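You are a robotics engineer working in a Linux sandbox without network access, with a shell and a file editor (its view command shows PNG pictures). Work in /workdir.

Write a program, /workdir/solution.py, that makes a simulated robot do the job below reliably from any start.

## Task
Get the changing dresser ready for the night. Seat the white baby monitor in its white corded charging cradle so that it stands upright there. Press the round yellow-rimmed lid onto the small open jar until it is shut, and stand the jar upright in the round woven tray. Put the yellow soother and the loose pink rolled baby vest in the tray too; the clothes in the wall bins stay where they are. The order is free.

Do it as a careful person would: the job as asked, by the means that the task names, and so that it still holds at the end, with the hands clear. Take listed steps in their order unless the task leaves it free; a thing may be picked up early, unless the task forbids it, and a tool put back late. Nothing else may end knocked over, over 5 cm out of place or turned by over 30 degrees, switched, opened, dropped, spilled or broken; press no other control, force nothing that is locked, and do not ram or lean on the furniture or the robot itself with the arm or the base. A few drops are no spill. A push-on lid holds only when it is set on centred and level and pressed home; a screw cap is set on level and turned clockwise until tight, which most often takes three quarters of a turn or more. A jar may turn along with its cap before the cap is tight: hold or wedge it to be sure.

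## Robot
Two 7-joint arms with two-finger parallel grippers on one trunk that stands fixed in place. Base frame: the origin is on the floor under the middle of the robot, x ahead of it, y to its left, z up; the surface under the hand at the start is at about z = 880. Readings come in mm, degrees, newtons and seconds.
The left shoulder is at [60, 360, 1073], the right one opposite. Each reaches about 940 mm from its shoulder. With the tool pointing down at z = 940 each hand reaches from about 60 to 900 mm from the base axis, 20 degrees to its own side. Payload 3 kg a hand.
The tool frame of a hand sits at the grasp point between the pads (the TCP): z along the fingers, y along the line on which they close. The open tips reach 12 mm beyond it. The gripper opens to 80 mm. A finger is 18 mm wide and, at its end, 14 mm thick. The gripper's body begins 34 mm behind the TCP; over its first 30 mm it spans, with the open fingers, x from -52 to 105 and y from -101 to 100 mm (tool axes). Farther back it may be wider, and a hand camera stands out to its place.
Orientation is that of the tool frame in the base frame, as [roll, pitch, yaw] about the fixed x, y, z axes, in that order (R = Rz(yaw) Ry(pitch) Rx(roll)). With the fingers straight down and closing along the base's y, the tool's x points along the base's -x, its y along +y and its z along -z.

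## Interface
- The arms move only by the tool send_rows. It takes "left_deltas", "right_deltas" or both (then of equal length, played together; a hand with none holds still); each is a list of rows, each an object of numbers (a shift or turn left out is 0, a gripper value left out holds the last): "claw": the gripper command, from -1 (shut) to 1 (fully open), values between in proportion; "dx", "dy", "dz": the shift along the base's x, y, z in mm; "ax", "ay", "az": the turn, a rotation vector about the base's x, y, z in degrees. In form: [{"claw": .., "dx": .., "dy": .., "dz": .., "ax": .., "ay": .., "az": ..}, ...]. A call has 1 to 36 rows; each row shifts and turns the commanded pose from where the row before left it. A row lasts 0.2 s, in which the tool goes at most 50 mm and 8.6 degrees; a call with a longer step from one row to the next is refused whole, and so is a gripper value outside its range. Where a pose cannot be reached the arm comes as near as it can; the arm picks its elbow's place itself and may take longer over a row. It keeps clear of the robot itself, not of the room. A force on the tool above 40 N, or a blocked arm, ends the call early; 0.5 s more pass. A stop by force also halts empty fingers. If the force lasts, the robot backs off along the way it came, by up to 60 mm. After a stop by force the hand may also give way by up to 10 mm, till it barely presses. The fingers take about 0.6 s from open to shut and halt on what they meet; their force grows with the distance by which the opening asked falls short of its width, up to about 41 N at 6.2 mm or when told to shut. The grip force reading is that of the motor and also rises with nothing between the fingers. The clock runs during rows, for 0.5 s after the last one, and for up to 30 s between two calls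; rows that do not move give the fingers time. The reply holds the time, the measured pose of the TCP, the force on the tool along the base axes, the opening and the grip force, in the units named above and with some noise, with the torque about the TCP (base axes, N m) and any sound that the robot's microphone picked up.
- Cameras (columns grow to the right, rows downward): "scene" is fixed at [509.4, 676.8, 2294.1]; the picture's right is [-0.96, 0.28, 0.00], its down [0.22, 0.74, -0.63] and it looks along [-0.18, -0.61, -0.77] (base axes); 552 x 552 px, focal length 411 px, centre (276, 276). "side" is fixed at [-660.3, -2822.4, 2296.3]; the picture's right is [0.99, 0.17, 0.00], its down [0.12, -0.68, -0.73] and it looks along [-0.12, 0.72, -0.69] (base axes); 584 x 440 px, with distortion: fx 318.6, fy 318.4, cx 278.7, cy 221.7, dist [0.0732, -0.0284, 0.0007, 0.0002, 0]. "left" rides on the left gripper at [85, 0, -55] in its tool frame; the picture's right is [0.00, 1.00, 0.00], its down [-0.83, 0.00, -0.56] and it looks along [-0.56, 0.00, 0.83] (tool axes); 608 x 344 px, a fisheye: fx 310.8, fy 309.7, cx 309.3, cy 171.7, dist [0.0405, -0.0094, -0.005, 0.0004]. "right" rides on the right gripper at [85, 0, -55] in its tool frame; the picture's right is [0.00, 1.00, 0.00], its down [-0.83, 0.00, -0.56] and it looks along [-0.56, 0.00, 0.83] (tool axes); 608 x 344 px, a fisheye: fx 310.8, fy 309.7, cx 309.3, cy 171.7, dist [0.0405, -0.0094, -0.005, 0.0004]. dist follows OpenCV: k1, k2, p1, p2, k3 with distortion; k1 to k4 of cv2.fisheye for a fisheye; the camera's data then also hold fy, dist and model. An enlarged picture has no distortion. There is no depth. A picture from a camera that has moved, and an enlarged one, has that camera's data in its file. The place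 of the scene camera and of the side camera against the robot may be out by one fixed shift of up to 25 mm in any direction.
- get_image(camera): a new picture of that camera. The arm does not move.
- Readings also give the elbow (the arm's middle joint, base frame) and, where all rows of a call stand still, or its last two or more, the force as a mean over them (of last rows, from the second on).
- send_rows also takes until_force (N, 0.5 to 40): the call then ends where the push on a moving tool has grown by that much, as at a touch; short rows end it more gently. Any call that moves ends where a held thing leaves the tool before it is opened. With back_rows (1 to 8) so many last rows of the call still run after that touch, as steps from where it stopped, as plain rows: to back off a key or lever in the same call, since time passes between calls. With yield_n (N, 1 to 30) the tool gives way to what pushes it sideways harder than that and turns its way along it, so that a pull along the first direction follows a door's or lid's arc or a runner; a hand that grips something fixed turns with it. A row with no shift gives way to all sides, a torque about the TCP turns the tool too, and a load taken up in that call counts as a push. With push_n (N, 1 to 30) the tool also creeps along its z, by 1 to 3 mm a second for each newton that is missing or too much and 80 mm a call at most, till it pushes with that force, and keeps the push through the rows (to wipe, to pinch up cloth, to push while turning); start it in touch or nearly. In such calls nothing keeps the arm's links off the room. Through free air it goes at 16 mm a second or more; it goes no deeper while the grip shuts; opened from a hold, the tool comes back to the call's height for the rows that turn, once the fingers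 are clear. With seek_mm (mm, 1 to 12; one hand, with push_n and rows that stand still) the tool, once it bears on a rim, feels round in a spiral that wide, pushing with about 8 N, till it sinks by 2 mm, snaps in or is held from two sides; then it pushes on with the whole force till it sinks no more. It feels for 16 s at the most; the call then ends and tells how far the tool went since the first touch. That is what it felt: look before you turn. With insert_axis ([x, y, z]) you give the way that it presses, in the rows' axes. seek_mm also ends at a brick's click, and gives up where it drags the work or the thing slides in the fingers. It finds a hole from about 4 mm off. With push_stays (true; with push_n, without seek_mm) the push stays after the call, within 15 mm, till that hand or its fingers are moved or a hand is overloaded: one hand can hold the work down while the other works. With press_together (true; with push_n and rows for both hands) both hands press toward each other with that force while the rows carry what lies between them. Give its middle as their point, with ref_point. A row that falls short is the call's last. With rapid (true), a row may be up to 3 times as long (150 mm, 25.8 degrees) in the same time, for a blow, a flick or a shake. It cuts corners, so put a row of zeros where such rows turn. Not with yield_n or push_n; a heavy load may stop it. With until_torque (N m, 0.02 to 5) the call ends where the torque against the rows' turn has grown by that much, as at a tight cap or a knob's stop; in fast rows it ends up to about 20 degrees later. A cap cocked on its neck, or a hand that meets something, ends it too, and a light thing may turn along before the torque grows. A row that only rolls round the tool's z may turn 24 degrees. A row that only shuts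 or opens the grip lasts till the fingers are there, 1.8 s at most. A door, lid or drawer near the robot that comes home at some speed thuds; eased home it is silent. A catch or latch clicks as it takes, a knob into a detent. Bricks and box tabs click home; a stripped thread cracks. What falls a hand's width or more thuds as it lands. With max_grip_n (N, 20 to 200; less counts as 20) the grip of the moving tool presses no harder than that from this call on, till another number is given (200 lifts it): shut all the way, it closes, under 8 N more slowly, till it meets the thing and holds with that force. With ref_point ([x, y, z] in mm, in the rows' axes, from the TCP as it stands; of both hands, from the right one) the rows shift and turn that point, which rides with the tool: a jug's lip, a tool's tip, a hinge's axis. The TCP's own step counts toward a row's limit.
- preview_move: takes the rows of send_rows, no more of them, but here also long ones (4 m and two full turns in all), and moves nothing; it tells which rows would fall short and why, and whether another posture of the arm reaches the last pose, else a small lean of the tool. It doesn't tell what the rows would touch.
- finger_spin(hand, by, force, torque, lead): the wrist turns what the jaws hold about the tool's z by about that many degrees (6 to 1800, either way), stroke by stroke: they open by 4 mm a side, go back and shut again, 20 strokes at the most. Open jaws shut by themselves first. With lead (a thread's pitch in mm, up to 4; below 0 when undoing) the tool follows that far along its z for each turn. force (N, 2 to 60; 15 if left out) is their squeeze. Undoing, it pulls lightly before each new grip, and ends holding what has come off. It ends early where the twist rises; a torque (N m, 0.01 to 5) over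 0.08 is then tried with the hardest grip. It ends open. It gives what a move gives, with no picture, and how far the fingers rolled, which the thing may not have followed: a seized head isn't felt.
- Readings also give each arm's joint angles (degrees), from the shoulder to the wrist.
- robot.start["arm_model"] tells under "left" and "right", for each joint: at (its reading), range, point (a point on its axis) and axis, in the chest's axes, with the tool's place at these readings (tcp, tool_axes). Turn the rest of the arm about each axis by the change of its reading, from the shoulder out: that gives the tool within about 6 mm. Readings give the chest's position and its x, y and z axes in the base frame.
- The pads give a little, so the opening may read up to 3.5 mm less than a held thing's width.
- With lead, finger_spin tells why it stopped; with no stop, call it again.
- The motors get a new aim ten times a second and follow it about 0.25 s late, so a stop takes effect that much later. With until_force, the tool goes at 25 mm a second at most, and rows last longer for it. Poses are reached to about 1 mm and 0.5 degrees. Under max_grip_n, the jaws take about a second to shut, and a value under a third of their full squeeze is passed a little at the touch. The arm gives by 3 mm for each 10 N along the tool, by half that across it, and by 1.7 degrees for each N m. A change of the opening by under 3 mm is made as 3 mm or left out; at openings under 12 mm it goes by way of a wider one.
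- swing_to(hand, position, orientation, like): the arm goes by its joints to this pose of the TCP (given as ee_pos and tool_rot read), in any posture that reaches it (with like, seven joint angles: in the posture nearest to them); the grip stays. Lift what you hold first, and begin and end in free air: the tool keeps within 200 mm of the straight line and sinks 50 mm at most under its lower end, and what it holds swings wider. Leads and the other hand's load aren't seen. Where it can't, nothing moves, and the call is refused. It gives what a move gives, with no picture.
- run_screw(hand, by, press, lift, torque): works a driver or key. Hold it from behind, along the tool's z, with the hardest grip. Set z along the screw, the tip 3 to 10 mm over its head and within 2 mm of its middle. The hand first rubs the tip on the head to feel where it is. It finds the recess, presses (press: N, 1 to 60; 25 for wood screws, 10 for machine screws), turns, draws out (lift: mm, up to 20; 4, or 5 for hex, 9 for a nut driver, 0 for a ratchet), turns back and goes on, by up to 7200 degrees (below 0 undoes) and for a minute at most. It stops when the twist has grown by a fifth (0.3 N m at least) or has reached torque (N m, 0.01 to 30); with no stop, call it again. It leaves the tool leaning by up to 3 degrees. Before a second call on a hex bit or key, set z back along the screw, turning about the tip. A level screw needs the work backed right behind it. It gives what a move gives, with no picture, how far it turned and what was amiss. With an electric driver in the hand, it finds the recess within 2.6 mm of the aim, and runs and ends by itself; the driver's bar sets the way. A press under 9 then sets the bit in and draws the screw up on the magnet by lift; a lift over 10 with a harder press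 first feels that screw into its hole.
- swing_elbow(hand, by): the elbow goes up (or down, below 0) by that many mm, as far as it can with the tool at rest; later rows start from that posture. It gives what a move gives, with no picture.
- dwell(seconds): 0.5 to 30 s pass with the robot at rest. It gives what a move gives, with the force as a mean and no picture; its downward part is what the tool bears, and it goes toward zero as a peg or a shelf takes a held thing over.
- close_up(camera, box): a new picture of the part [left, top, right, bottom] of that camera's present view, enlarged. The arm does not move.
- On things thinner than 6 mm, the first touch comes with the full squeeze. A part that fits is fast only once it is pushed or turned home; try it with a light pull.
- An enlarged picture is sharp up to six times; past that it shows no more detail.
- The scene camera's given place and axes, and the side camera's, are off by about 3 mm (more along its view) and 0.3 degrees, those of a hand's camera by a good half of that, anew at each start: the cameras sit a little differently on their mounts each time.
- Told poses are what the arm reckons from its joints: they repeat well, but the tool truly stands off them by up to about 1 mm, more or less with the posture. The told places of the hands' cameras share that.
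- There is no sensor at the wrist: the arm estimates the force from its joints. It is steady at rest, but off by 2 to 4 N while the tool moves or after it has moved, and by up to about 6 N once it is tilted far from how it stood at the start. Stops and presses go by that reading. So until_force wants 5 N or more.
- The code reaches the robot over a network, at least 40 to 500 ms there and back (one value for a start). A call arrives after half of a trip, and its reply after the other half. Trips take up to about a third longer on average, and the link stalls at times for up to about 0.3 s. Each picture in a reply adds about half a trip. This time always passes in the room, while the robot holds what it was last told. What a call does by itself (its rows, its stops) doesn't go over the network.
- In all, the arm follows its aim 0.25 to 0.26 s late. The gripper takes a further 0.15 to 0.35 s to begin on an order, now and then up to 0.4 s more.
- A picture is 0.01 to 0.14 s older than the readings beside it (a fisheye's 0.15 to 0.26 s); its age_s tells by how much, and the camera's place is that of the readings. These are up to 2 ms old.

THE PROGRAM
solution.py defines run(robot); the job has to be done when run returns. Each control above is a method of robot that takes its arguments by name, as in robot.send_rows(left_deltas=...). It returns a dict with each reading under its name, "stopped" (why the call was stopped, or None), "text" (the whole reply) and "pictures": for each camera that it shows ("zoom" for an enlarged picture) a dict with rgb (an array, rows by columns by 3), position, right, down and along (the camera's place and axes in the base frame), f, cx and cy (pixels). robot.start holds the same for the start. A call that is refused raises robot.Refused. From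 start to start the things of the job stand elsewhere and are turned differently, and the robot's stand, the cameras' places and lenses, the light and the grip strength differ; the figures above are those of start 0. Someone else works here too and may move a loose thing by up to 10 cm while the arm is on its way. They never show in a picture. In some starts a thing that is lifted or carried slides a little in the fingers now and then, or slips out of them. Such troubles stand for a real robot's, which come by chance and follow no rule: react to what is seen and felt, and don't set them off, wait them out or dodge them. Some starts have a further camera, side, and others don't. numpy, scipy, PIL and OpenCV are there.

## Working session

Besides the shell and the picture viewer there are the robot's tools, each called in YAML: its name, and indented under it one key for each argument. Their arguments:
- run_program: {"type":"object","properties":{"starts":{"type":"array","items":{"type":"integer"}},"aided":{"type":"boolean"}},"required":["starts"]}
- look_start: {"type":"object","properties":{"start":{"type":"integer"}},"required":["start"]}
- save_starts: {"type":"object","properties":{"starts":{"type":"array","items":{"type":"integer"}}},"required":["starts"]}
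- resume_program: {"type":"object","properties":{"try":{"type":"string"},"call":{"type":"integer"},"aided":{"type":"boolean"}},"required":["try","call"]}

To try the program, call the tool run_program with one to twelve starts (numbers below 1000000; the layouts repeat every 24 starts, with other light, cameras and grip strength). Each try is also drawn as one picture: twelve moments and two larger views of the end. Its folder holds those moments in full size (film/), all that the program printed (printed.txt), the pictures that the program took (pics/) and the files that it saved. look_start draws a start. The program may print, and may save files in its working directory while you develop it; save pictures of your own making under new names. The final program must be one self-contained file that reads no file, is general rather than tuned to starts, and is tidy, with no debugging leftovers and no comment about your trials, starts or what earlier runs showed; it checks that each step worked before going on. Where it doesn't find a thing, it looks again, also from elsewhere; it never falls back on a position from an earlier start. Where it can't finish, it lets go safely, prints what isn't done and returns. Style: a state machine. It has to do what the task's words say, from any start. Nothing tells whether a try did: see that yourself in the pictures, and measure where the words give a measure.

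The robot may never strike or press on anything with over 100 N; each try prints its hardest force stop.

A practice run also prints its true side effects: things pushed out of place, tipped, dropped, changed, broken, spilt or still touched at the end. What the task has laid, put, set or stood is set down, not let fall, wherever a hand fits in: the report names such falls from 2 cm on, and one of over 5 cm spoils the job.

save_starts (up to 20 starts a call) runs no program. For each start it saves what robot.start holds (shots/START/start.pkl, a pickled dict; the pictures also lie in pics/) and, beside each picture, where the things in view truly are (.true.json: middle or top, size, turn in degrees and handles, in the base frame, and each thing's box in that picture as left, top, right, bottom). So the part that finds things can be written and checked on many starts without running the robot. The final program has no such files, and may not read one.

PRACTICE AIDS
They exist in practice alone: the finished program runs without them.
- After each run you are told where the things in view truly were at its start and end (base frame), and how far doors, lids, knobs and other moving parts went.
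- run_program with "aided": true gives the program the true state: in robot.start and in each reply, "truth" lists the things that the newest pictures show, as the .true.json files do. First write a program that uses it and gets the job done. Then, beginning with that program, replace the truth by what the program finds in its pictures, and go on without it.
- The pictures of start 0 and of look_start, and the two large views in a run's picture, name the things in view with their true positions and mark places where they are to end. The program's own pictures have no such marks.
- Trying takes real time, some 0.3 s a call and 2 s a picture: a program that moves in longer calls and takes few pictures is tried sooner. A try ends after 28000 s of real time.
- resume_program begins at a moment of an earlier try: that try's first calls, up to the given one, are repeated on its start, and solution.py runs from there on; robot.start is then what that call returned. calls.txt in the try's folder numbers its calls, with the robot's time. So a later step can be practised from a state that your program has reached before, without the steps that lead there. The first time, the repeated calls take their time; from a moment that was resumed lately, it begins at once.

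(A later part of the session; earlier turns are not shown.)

View /workdir/view/a.jpg

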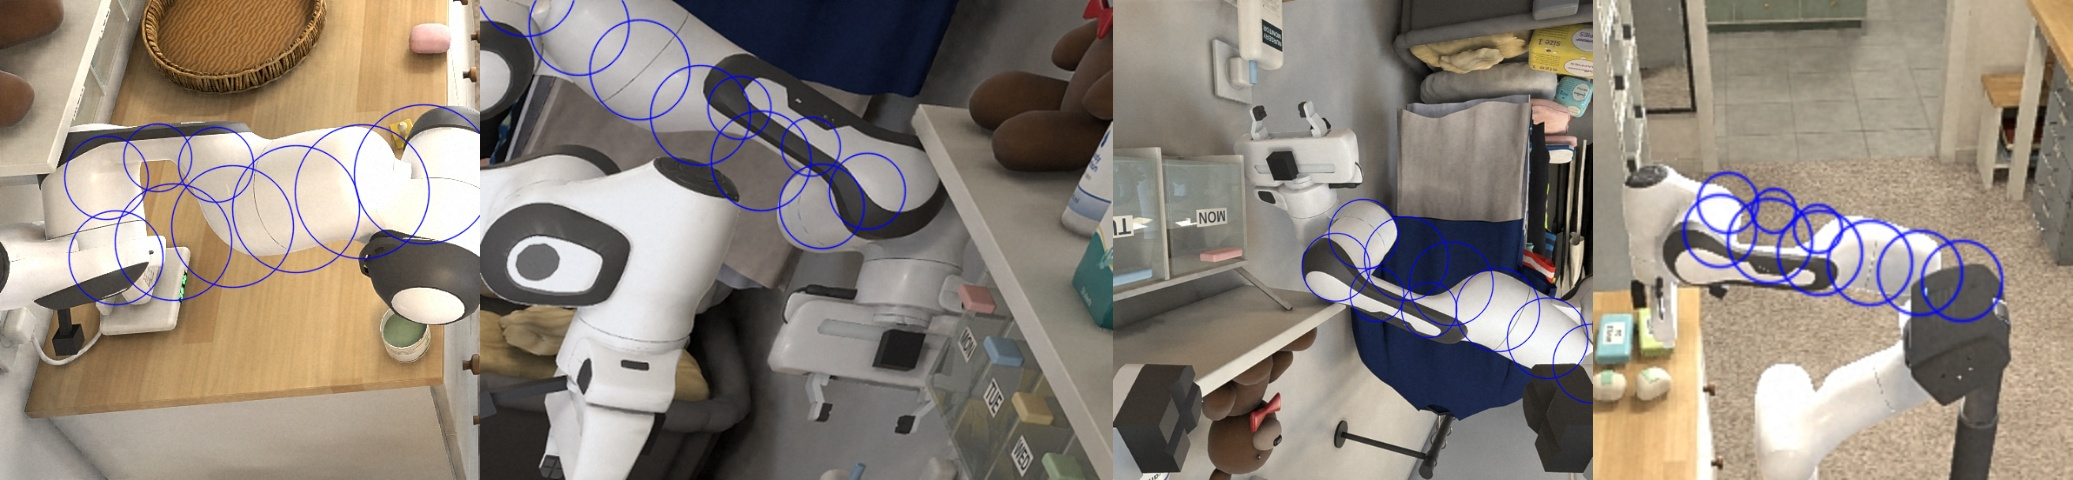

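```bash
cd /workdir && wc -l src/*.py && cat src/d_body.py
```

```text
  129 src/a_head.py
  159 src/b_things.py
  271 src/c_vision.py
   92 src/d_body.py
  237 src/e_scene.py
  171 src/f_hand.py
  217 src/g_plan.py
  422 src/h_job.py
 1698 total


# ------------------------------------------------------------------------------ the robot's body

def finger_boxes(opening):
    """Both fingers as boxes in the tool frame: the pads first, then what carries them."""
    boxes = [((-9, 0, -8), (9, 16, 12)), ((-11, 10, -34), (11, 27, -8))]
    return [(np.multiply(low, side) + shift, np.multiply(high, side) + shift)
            for low, high in boxes
            for side, shift in (((1, 1, 1), (0, opening / 2, 0)), ((1, -1, 1), (0, -opening / 2, 0)))]


MOST_TWIST = 75.0       # of the upper arm; past it the shoulder tends to wind up
HAND_BOXES = [((-20, -102, -65), (20, 102, -34)), ((-32, -102, -100), (32, 102, -65)),
              ((-52, -20, -82), (-30, 20, -43)), ((25, -13, -95), (80, 13, -68))]
CAMERA_CORNERS = [(x, y, z) for x, z in ((107, -72), (97, -52), (77, -62), (87, -83)) for y in (-13, 13)]
# Balls (x, y, z, radius) that cover the hand and the last link, in the tool frame.
HAND_BALLS = np.vstack(
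    [np.c_[points, np.zeros(len(points))]
     for points in [shell(low, high, 26) for low, high in HAND_BOXES] + [np.array(CAMERA_CORNERS)]]
    + [[(0, 0, z, 47) for z in (-130, -170, -210, -245)], [(0, 55, -142, 36)]])


# The right arm while it is parked, as the left one has to keep clear of it: its column and its hand.
PARKING = np.array([250.0, 470.0, 1230.0, 0.0, 0.0])
PARKED_ARM = [cylinder(110, 700, 1190, 15, 60, -360), Solid((-150, -575, 1215), (300, -365, 1600), 15)]


def pads(opening):
    """The dark finger pads as a thing to fit, in the tool frame."""
    points = np.vstack([block((-9.5, 1, -4.2), (8.7, 9.4, 10)),
                        lathe([(10, 0.7)], -0.4, 2.9, 12)[:, (0, 2, 1)]]) + (0, opening / 2, 0)
    return Kind([Part(points * (1, side, 1), "dark") for side in (1, -1)], [], [Rest(0, 0, 30)], rough=0.5)


def hand_balls(opening):
    points = np.vstack([shell(low, high, 20) for low, high in finger_boxes(opening)])
    return np.vstack([np.c_[points, np.zeros(len(points))], HAND_BALLS])


class Arm:
    """Kinematics of one arm, for many postures at once."""

    def __init__(self, model, chest):
        self.rest = np.array(model["at"], float)
        self.low, self.high = np.array(model["range"], float).T
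        self.points = apply(chest, model["point"])
        self.axes = np.array(model["axis"]) @ chest[:3, :3].T
        self.crosses = np.cross(np.eye(3), self.axes[:, None])
        self.tool = frame(model["tcp"])
        self.tool[:3, :3] = np.array(model["tool_axes"]).T
        self.tool = chest @ self.tool

    def forward(self, joints):
        """The joints' places and axes and the tool's pose."""
        pose, points, axes = np.tile(np.eye(4), (len(joints), 1, 1)), [], []
        for angle, point, axis, cross in zip(np.radians(joints - self.rest).T, self.points, self.axes, self.crosses):
            points.append(apply(pose, point))
            axes.append(pose[:, :3, :3] @ axis)
            step = np.tile(np.eye(4), (len(joints), 1, 1))
            step[:, :3, :3] += np.sin(angle)[:, None, None] * cross + (1 - np.cos(angle))[:, None, None] * cross @ cross
            step[:, :3, 3] = point - step[:, :3, :3] @ point
            pose = pose @ step
        return np.stack(points, axis=1), np.stack(axes, axis=1), pose @ self.tool

    def follow(self, joints, start, ends, steps=8):
        """Joints after going straight from a stance to each of many, and whether each gets there."""
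        joints = np.broadcast_to(joints, (len(ends), 7)).astype(float)
        for share in np.r_[np.repeat(np.linspace(0, 1, steps + 1)[1:], 2), 1, 1, 1]:
            goal = tool_pose(start + share * (ends - start))
            points, axes, tool = self.forward(joints)
            turn = Rotation.from_matrix(goal[:, :3, :3] @ tool[:, :3, :3].transpose(0, 2, 1)).as_rotvec()
            error = np.hstack([(goal - tool)[:, :3, 3] / 300, turn])
            jacobian = np.concatenate([np.cross(axes, tool[:, None, :3, 3] - points) / 300, axes], axis=2)
            for _ in range(2):
                normal = jacobian.transpose(0, 2, 1) @ jacobian + 0.004 * np.eye(6)
                change = np.clip(np.degrees(jacobian @ np.linalg.solve(normal, error[..., None]))[..., 0], -25, 25)
                jacobian[(joints + change < self.low + 3) | (joints + change > self.high - 3)] = 0
            joints = np.clip(joints + change, self.low + 3, self.high - 3)
        return joints, np.linalg.norm(error, axis=1) < 0.006

    def balls(self, joints):
        """Balls that cover the forearm and the wrist."""
        points = self.forward(joints)[0]
        shares = np.linspace(0, 1, 6)[:, None]
        return points[:, None, 3] + shares * (points[:, None, 4] - points[:, None, 3]), np.full(6, 68.0)

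    def strain(self, joints):
        """Grows as joints come near their ends, the wrist comes straight or the upper arm twists."""
        room = np.minimum(joints - self.low, self.high - joints)
        return ((ramp(room, 22, 0) ** 2).sum(axis=1) + 2 * ramp(joints[:, 5], 22, -5)
                + ramp(np.abs(joints[:, 2]), 35, MOST_TWIST))
```

```bash
cd /workdir && cat src/a_head.py src/b_things.py && cat tools/build.sh tools/dev.py tools/fk.sh
```

```text
"""Get the changing dresser ready for the night.

The hand cameras find the things by colour and fit their known shapes to the pictures.  A planner
picks the hand, the grip and the way that keep clear of everything, and a state machine works
through the jobs, looking again before and after every step.  Units: mm, degrees, newtons.
"""
import copy
import itertools
from collections import Counter, namedtuple
from contextlib import suppress
from enum import Enum, auto
from functools import cached_property

import cv2
import numpy as np
from numpy.lib.stride_tricks import sliding_window_view
from scipy.spatial.transform import Rotation

TABLE = 880.0
HANDS = ("left", "right")
UP = np.array([0.0, 0.0, 1.0])


# ---------------------------------------------------------------------------------- geometry

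def frame(position=(0, 0, 0), yaw=0.0, pitch=0.0, roll=0.0):
    pose = np.eye(4)
    pose[:3, :3] = Rotation.from_euler("xyz", [roll, pitch, yaw], degrees=True).as_matrix()
    pose[:3, 3] = position
    return pose


def apply(pose, points):
    """Points of a frame (or of a stack of frames) in the parent's axes."""
    points = np.asarray(points, float)
    shift = pose[..., :3, 3] if points.ndim == 1 else pose[..., None, :3, 3]
    return points @ np.swapaxes(pose[..., :3, :3], -1, -2) + shift


def inverse(pose):
    return np.linalg.inv(pose)


def shifted(pose, by):
    return frame(by) @ pose


def turned(pose, rotation, about):
    """The pose turned by a rotation vector about a point."""
    turn = np.eye(4)
    turn[:3, :3] = Rotation.from_rotvec(rotation, degrees=True).as_matrix()
    turn[:3, 3] = about - turn[:3, :3] @ about
    return turn @ pose


def angle_between(a, b):
    return np.degrees(np.arccos(np.clip(a @ b / np.linalg.norm(a) / np.linalg.norm(b), -1, 1)))


def heading(pose):
    """Yaw of a frame, by its y axis or, where that is steep, by its x axis."""
    if abs(pose[2, 1]) > 0.8:
        return np.degrees(np.arctan2(pose[1, 0], pose[0, 0]))
    return np.degrees(np.arctan2(-pose[0, 1], pose[1, 1]))


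def wrapped(angle):
    return (angle + 180) % 360 - 180


def lathe(profile, x=0.0, y=0.0, sides=48):
    """Vertices of a body of revolution from its (radius, height) pairs."""
    around = np.linspace(0, 2 * np.pi, sides, endpoint=False)
    return np.array([(x + r * np.cos(a), y + r * np.sin(a), z) for r, z in profile for a in around])


def block(low, high, radius=0.0):
    """Vertices of a box with rounded edges."""
    low, high = np.array(low, float), np.array(high, float)
    ways = np.array([w for w in itertools.product((0, 1, 2), repeat=3) if max(w) == 2], float)
    ways /= np.linalg.norm(ways, axis=1, keepdims=True)
    corners = np.array(list(itertools.product((-1, 1), repeat=3)))[:, None]
    points = (low + high) / 2 + corners * ((high - low) / 2 - radius + radius * ways)
    return np.unique(points.reshape(-1, 3).round(3), axis=0)


def shell(low, high, spacing):
    """Points spread over the faces of a box."""
    axes = [np.linspace(a, b, int(np.ceil(abs(b - a) / spacing)) + 1) for a, b in zip(low, high)]
    grid = np.array(list(itertools.product(*axes)))
    return grid[((grid == low) | (grid == high)).any(axis=1)]


def tool_pose(stance):
    """Tool poses from stances (x, y, z, yaw, tilt): with tilt the fingers swing forward from down."""
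    stance = np.asarray(stance, float)
    yaw, tilt = np.radians(stance[..., 3]), np.radians(stance[..., 4])
    ahead = np.stack([np.cos(yaw), np.sin(yaw), 0 * yaw], axis=-1)
    cos, sin = np.cos(tilt)[..., None], np.sin(tilt)[..., None]
    pose = np.zeros(stance.shape[:-1] + (4, 4))
    pose[..., :3, 0] = -cos * ahead - sin * UP
    pose[..., :3, 1] = np.cross(UP, ahead)
    pose[..., :3, 2] = sin * ahead - cos * UP
    pose[..., :3, 3] = stance[..., :3]
    pose[..., 3, 3] = 1
    return pose


def stance_of(pose, near_yaw=0.0):
    tilt = np.degrees(np.arctan2(-pose[2, 0], -pose[2, 2]))
    return np.r_[pose[:3, 3], near_yaw + wrapped(heading(pose) - near_yaw), tilt]


def raised(stance, by):
    return stance + np.array([0, 0, by, 0, 0])


def sampled(stances, step, turn):
    """Stances along a chain of straight legs, at most `step` mm and `turn` degrees apart."""
    legs = []
    for start, end in zip(stances, stances[1:]):
        count = max(np.linalg.norm((end - start)[:3]) / step, np.linalg.norm((end - start)[3:]) / turn, 1)
        legs.append(np.linspace(start, end, int(np.ceil(count)) + 1)[1:])
    return legs


def backed(stance, by):
    """The stance drawn back along the fingers."""
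    return stance - by * tool_pose(stance)[..., :3, 2] @ np.eye(3, 5)

# ------------------------------------------------------------------------- the things and the room

# A convex piece of a thing as a camera sees it; a patch has a colour but no outline to fit.
# It is in front where the direction to the camera, times `facing`, is more than `least`.
# Elsewhere it is hidden, unless `least` is below 0: then it stands out from behind.
Part = namedtuple("Part", "points colour patch facing least", defaults=(False, UP, -2.0))
# A box to keep `pad` away from; `rounded` makes it a cylinder and `wall` a hollow one.
Solid = namedtuple("Solid", "low high pad rounded wall", defaults=(False, 0.0))
# A way to hold a thing, in its own frame: grasp point, width, and the hand's yaws and tilts.
Grip = namedtuple("Grip", "point width yaws tilts cost", defaults=(0.0,))
# Ways a thing comes to rest, as (pitch, roll, step of the yaws that look different).
Rest = namedtuple("Rest", "pitch roll step")

ANY_YAW = tuple(range(0, 360, 15))
TRAY_FLOOR = 6.0
TRAY_INNER = 135.0
SEAT = np.array([0.0, 0.0, 28.0])
LID_HOME = 43.0
LID_ON_RIM = 47.0


class Kind:
    """What a thing looks like, what room it takes and how it is held.  Its origin is under it."""

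    def __init__(self, parts, solids, rests, grips=(), fallen_grips=(), squeeze=30, rough=1.2,
                 upright=False, soft=False, lean=0, leg=130):
        self.parts, self.solids, self.rests = parts, solids, rests
        self.grips, self.fallen_grips, self.squeeze = grips, fallen_grips, squeeze
        self.rough = rough      # how far its outline may be off the model's
        self.upright, self.soft = upright, soft
        self.lean = lean        # how far it may lean when it is let go, and still settle upright
        self.leg = leg          # how far it is carried from one look to the next
        self.points = np.vstack([part.points for part in parts] + [np.zeros(3)])
        body = parts[0].points
        self.middle = (body.min(axis=0) + body.max(axis=0)) / 2
        self.round = rests[0].step == 360

    def resting(self, rest, x, y, yaw, floor):
        """The pose with the thing's middle over (x, y) and its lowest point on the floor."""
        pose = frame(yaw=yaw) @ frame(pitch=rest.pitch, roll=rest.roll)
        middle = apply(pose, self.middle)
        return shifted(pose, (x - middle[0], y - middle[1], floor - self.lowest(pose)))

    @cached_property
    def skin(self):
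        """Points spread over the thing, to tell what it would touch."""
        points = []
        for solid in self.solids:
            (x, y, _), radius = np.add(solid.low, solid.high) / 2, (solid.high[0] - solid.low[0]) / 2
            rings = [(radius, z) for z in np.linspace(solid.low[2], solid.high[2], 3)]
            points.append(lathe(rings, x, y, 12) if solid.rounded else shell(solid.low, solid.high, 24))
        return np.vstack(points)

    def grips_at(self, pose):
        return self.grips if pose[2, 2] > 0.9 else [*self.grips, *self.fallen_grips]

    def parts_shown(self, pose, camera):
        """The parts that a camera may see, from back to front."""
        behind, in_front = [], []
        for part in self.parts:
            sight = apply(inverse(pose), camera) - part.points.mean(axis=0)
            if sight @ part.facing > part.least * np.linalg.norm(sight):
                in_front.append(part)
            elif part.least < 0:
                behind.append(part)
        return behind + in_front

    def lowest(self, pose):
        return apply(pose, self.points)[:, 2].min()


def cylinder(radius, bottom, top, pad, x=0.0, y=0.0, wall=0.0):
    return Solid((x - radius, y - radius, bottom), (x + radius, y + radius, top), pad, True, wall)


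def lid_parts(z):
    return [Part(lathe([(34.8, z), (34.8, z + 7.5), (33.0, z + 9.5)]), "yellow"),
            Part(lathe([(25.0, z + 8.0)]), "label", least=0.25)]


JAR_BODY = Part(lathe([(30.0, 0), (31.0, 2), (31.0, 44), (31.6, 45), (31.6, 49)]), "pale")
LID_GRIP = Grip((0, 0, 13.3), 71, ANY_YAW, (0,))
JAR_GRIP = Grip((0, 0, 30), 62, ANY_YAW, (0, 15, -15))
LYING_JAR_GRIP = Grip((0, 0, 24), 62, ANY_YAW, (90, -90))
KINDS = {
    "cradle": Kind(
        [Part(block((-50, -60, 4), (50, 60, 28), 7), "pale"),
         Part(block((36, -39, 24), (50, 39, 60), 4), "pale"),
         Part(block((-51, -12, 11), (-50, 12, 19)), "green", True, (-1, 0, 0), 0.2)],
        [Solid((-50, -60, 0), (50, 60, 28), 4), Solid((36, -39, 28), (50, 39, 60), 3)],
        [Rest(0, 0, 20)]),
    "tray": Kind(
        [Part(lathe([(150, 0), (151, 24), (149, 48)]), "wicker")],
        [cylinder(153, 0, 48, 4, wall=153 - TRAY_INNER)],
        [Rest(0, 0, 360)], rough=4),
    "jar": Kind(
        [JAR_BODY, Part(lathe([(14, 42)], sides=12), "green", True, least=0.5)],
        [cylinder(32, 0, 49, 6)],
        [Rest(0, 0, 360), Rest(90, 0, 30)],
        [JAR_GRIP, Grip((0, 0, 38), 63, ANY_YAW, (30,), 1.0)],
        [Grip((0, 0, 38), 63, ANY_YAW, (45, -45)), LYING_JAR_GRIP], upright=True),
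    "lid": Kind(
        lid_parts(0),
        [cylinder(36, 0, 10, 4)],
        [Rest(0, 0, 360), Rest(180, 0, 360)],
        [LID_GRIP], [Grip((0, 0, -3.8), 71, ANY_YAW, (180,))], squeeze=35, upright=True),
    "shut jar": Kind(
        [JAR_BODY] + lid_parts(LID_HOME),
        [cylinder(32, 0, 43, 6), cylinder(36, 43, 53, 6)],
        [Rest(0, 0, 360), Rest(84, 0, 30)],
        [JAR_GRIP, Grip((0, 0, 47), 71, ANY_YAW, (30,), 1.5)],
        [Grip((0, 0, 47), 71, ANY_YAW, (42, -42)), LYING_JAR_GRIP], upright=True),
    "monitor": Kind(
        [Part(block((-17, -33, 0), (17, 33, 112), 10), "pale"),
         Part(lathe([(4.7, 112), (4.7, 142)], y=-19.5, sides=12), "blue", least=-0.1),
         Part(block((-17.4, -22, 65.5), (-17.2, 22, 93.5)), "screen", False, (-1, 0, 0), 0.35)],
        [Solid((-17, -33, 0), (17, 33, 106), 10), cylinder(5, 106, 142, 10, y=-19.5)],
        [Rest(0, 0, 30), Rest(90, 0, 30), Rest(-90, 0, 30), Rest(0, 90, 30), Rest(0, -90, 30)],
        [Grip((0, 8, 96), 34, (-90,), (30, 22, 40)), Grip((0, 8, 96), 34, (90,), (-30, -22, -40), 0.8),
         Grip((0, 0, 97), 66, (0,), (45,), 2.0), Grip((0, 0, 97), 66, (180,), (45,), 2.0)],
        [Grip((0, -15, 85), 34, (-90,), (-55,)),
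         Grip((0, 0, 56), 66, (0, 180), (90, -90)), Grip((0, 0, 56), 34, (90, -90), (90, -90))],
        squeeze=35, upright=True, leg=50),
    "soother": Kind(
        [Part(block((-18, -25, 0), (18, 25, 3.6), 1.5), "yellow"),
         Part(lathe([(4.5, 4), (4.5, 16)], sides=12), "teat", True, least=0),
         Part(lathe([(4.5, 15), (7.5, 19), (8, 23), (7, 27), (3.5, 31)], sides=12), "teat", True, least=0)],
        [Solid((-18, -25, 0), (18, 25, 4), 4), cylinder(7.5, 4, 28, 7)],
        [Rest(0, 0, 30), Rest(113, 0, 30), Rest(0, 123, 30)],
        [Grip((0, 0, 21), 16, ANY_YAW, (0, 15, 30, -15))],
        [Grip((-9, 0, 5), 50, (0,), (66, 83, 98, 113, 128, 143)), Grip((-9, 0, 5), 50, (180,), (-83, -98, -113, -128)),
         Grip((0, 12, 5), 36, (-90,), (72, 93, 108, 123, 138, 153)),
         Grip((0, 12, 5), 36, (90,), (-93, -108, -123, -138))],
        squeeze=20, upright=True, lean=50),
    "vest": Kind(
        [Part(block((-34, -24, 0), (34, 24, 45), 17), "pink")],
        [Solid((-33, -23, 0), (33, 23, 45), 4)],
        [Rest(0, 0, 30)],
        [Grip((0, 0, 24), 48, (0, 180), (0, 15, 30, -15))], squeeze=20, rough=2.5, soft=True),
}

TRAY_WALL = [apply(frame(yaw=yaw), block((TRAY_INNER, -30, 0), (151, 30, 48))) for yaw in range(0, 360, 22)]

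# The furniture in the cradle's frame: x to the wall, y to the left, z up from the dresser's top.
TOP_LOW, TOP_HIGH = np.array([-420.0, -790.0]), np.array([135.0, 145.0])
FURNITURE = [
    Solid((140, -2000, -880), (400, 2000, 1600), 15),       # wall
    Solid((125, 45, 70), (140, 135, 168), 8),               # socket
    Solid((95, 62, 0), (140, 118, 148), 8),                 # plug and cord
    Solid((-3, -960, 260), (140, -28, 410), 15),            # wall bins
    Solid((-20, 5, 405), (140, 40, 485), 15),               # shelf bracket
    Solid((-65, -1180, 480), (140, 115, 800), 20),          # shelf with its toys
    Solid((-220, -1300, 800), (140, 300, 1600), 20),        # wall cupboards
    Solid((-380, -1200, 0), (-130, -795, 60), 15),          # nappies and wipes
    Solid((-130, -1200, 0), (140, -880, 160), 15),          # wipes warmer
    Solid((-360, 520, 50), (140, 1500, 1100), 20),          # hanging clothes
]

#!/bin/bash
cd /workdir; cat src/[a-y]_*.py > core.py
if [ "$1" = final ]; then cp core.py solution.py; elif [ -n "$1" ]; then cat core.py "$@" > solution.py; fi


# ---- development logging
import pickle, time, traceback
np.set_printoptions(suppress=True, linewidth=200)
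LOG = []
import builtins
_TR = open("trace.txt", "w", buffering=1)
def trace(*a): builtins.print(*a, file=_TR)
def print(*a): trace("!!", *a); builtins.print(*a)
TRUTH = {}
NAMES = {"monitor": "baby monitor", "cradle": "monitor cradle", "jar": "clay mask jar", "shut jar": "clay mask jar", "lid": "lid",
         "soother": "soother", "vest": "rolled baby vest", "tray": "seagrass tray"}
def _f(a, d=1): return "[" + " ".join(f"{x:.{d}f}" for x in np.ravel(a)) + "]"
class Tap:
    def __init__(s, r):
        s._r = r; s.start = r.start; s.Refused = r.Refused; s.n = 0; s.truth = r.start.get("truth", []); s.pic = None
    def __getattr__(s, k):
        f = getattr(s._r, k)
        def call(**kw):
            s.n += 1
            try: r = f(**kw)
            except s.Refused as e:
                trace(f"  #{s.n} {k} REFUSED {e}"); raise
            if k == "get_image": s.truth = r.get("truth", []); s.pic = r["pictures"]
            elif k == "preview_move":
                if "fall short" in r["text"]: trace(f"  #{s.n} preview:", r["text"][:300])
            elif "t" in r:
                h = kw.get("hand") or ("left" if "left_deltas" in kw else "right")
                st = stance_of(frame(r[h + "_ee_pos"], *r[h + "_tool_rot"][::-1]))
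                heard = [l for l in r["text"].splitlines() if "heard" in l or "first touch" in l]
                trace(f"  #{s.n} t{r['t']:.0f} {k[:9]} {h[0]} n{len(kw.get(h + '_deltas', []))} uf{kw.get('until_force', '-')} {_f(st)} w{r[h + '_gripper_width']} g{r[h + '_finger_force']} F{_f(r[h + '_force'], 0)} J{_f(r[h + '_joint angles'], 0)}",
                      (r["stopped"] or "")[:140].replace("the force on the tool changed by as much as was asked", "TOUCH").split(";")[0], *heard)
            return r
        return call
_fit = fit
FITS = []
def fit(picture, kind, pose, blind, *a, **k):
    s = _fit(picture, kind, pose, blind, *a, **k); FITS.append((kind, s)); return s
class Dev(Job):
    def look(self, hand, data=None):
        before = copy.deepcopy(self.scene); load = hand.load; wood = hand.wood_hues; FITS.clear()
        super().look(hand, data)
        sc = self.scene; out = ""
        T = {t["name"]: t for t in self.robot.truth if t.get("centre", [0, 0, 2000])[2] < 1130}
        for n in sc.names:
            fs = [s for k, s in FITS if k is KINDS[n]]
            held = hand.load is not None and hand.load.name == n
            if not fs and not (n in sc.lost): continue
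            out += f" | {'*' * held}{n[:6]}"
            if fs: s = max(fs, key=lambda s: s.score); out += f" s{s.score:.2f}v{s.seen:.1f}"
            if n in sc.lost and not held: out += " LOST"; continue
            if n not in before.poses or np.linalg.norm(sc.middle(n) - before.middle(n)) > 8 and not held: out += f" @{_f(sc.middle(n), 0)}y{heading(sc.poses[n]):.0f}"
            if sc.poses[n][2, 2] < 0.995: out += f" tilt{angle_between(sc.poses[n][:3, 2], UP):.0f}"
            if NAMES[n] in T:
                t = T[NAMES[n]]; c = apply(sc.poses[n], (KINDS[n].points.min(0) + KINDS[n].points.max(0)) / 2)
                out += f" e{_f((c - t['centre'])[:3 if held else 2])}" + (f"T{t['tilt']}" if t.get("tilt", 0) else "")
            if held: out += f" in{_f(hand.load.pose[:3, 3])}"
        trace(f"  #{self.robot.n} look {hand.side[0]}{out}")
        LOG.append(dict(n=self.robot.n, side=hand.side, scene=before, after=copy.deepcopy(sc), load=load, load_after=hand.load, wood=wood, reading={k: v for k, v in hand.reading.items() if k.startswith(hand.side)},
                        error=hand.camera_error, truth=self.robot.truth, data={k: v for k, v in (data or self.robot.pic[hand.side]).items() if k != "rgb"}))
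def _wrap(name):
    def state(self):
        trace(name.upper()); t = time.process_time(); r = getattr(Job, name)(self); m = self.move
        if name == "choose" and r is State.APPROACH:
            trace(f"  MOVE {m.name} {m.hand.side} cost {m.cost:.1f} w{m.grip.width} {_f(m.pick, 0)} -> {_f(m.place, 0)} {'STAGE' * int(m.goal.spots[0][2] == TABLE)} cpu{time.process_time() - t:.1f}")
        return r
    setattr(Dev, name, state)
for _s in State:
    if _s is not State.DONE: _wrap(_s.name.lower())
def _plain(x):
    if isinstance(x, Scene): return dict(x.__dict__)
    if isinstance(x, tuple): return tuple(x)
    return x
def run(robot):
    job = Dev(Tap(robot))
    try: job.run()
    except Exception: print(traceback.format_exc())
    trace("camera errors", [None if h.camera_error is None else _f(h.camera_error) for h in job.hands]); print("tries", {k: v for k, v in job.tries.items() if v > 1}, "pics", len(LOG), "cpu", round(time.process_time()))
    pickle.dump([{k: _plain(v) for k, v in e.items()} for e in LOG], open("log.pkl", "wb"))
#!/bin/bash
cd /workdir/tools; export OMP_NUM_THREADS=1
timeout 560 python3 fake.py 0 2 4 6 8 10 12 14 16 18 20 22 > /tmp/f1.txt 2>&1 &
timeout 560 python3 fake.py 1 3 5 7 9 11 13 15 17 19 21 23 > /tmp/f2.txt 2>&1; wait
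cat /tmp/f1.txt /tmp/f2.txt | grep -v "cost [0-6]\.[0-9] .*\]  [0-9]" | sed 's/[0-9.]*s \[.*//' | cut -c1-110 | tr '\n' '~' | sed 's/~  sim/ sim/g' | tr '~' '\n' | grep -v "^start [0-9]* sim"
```

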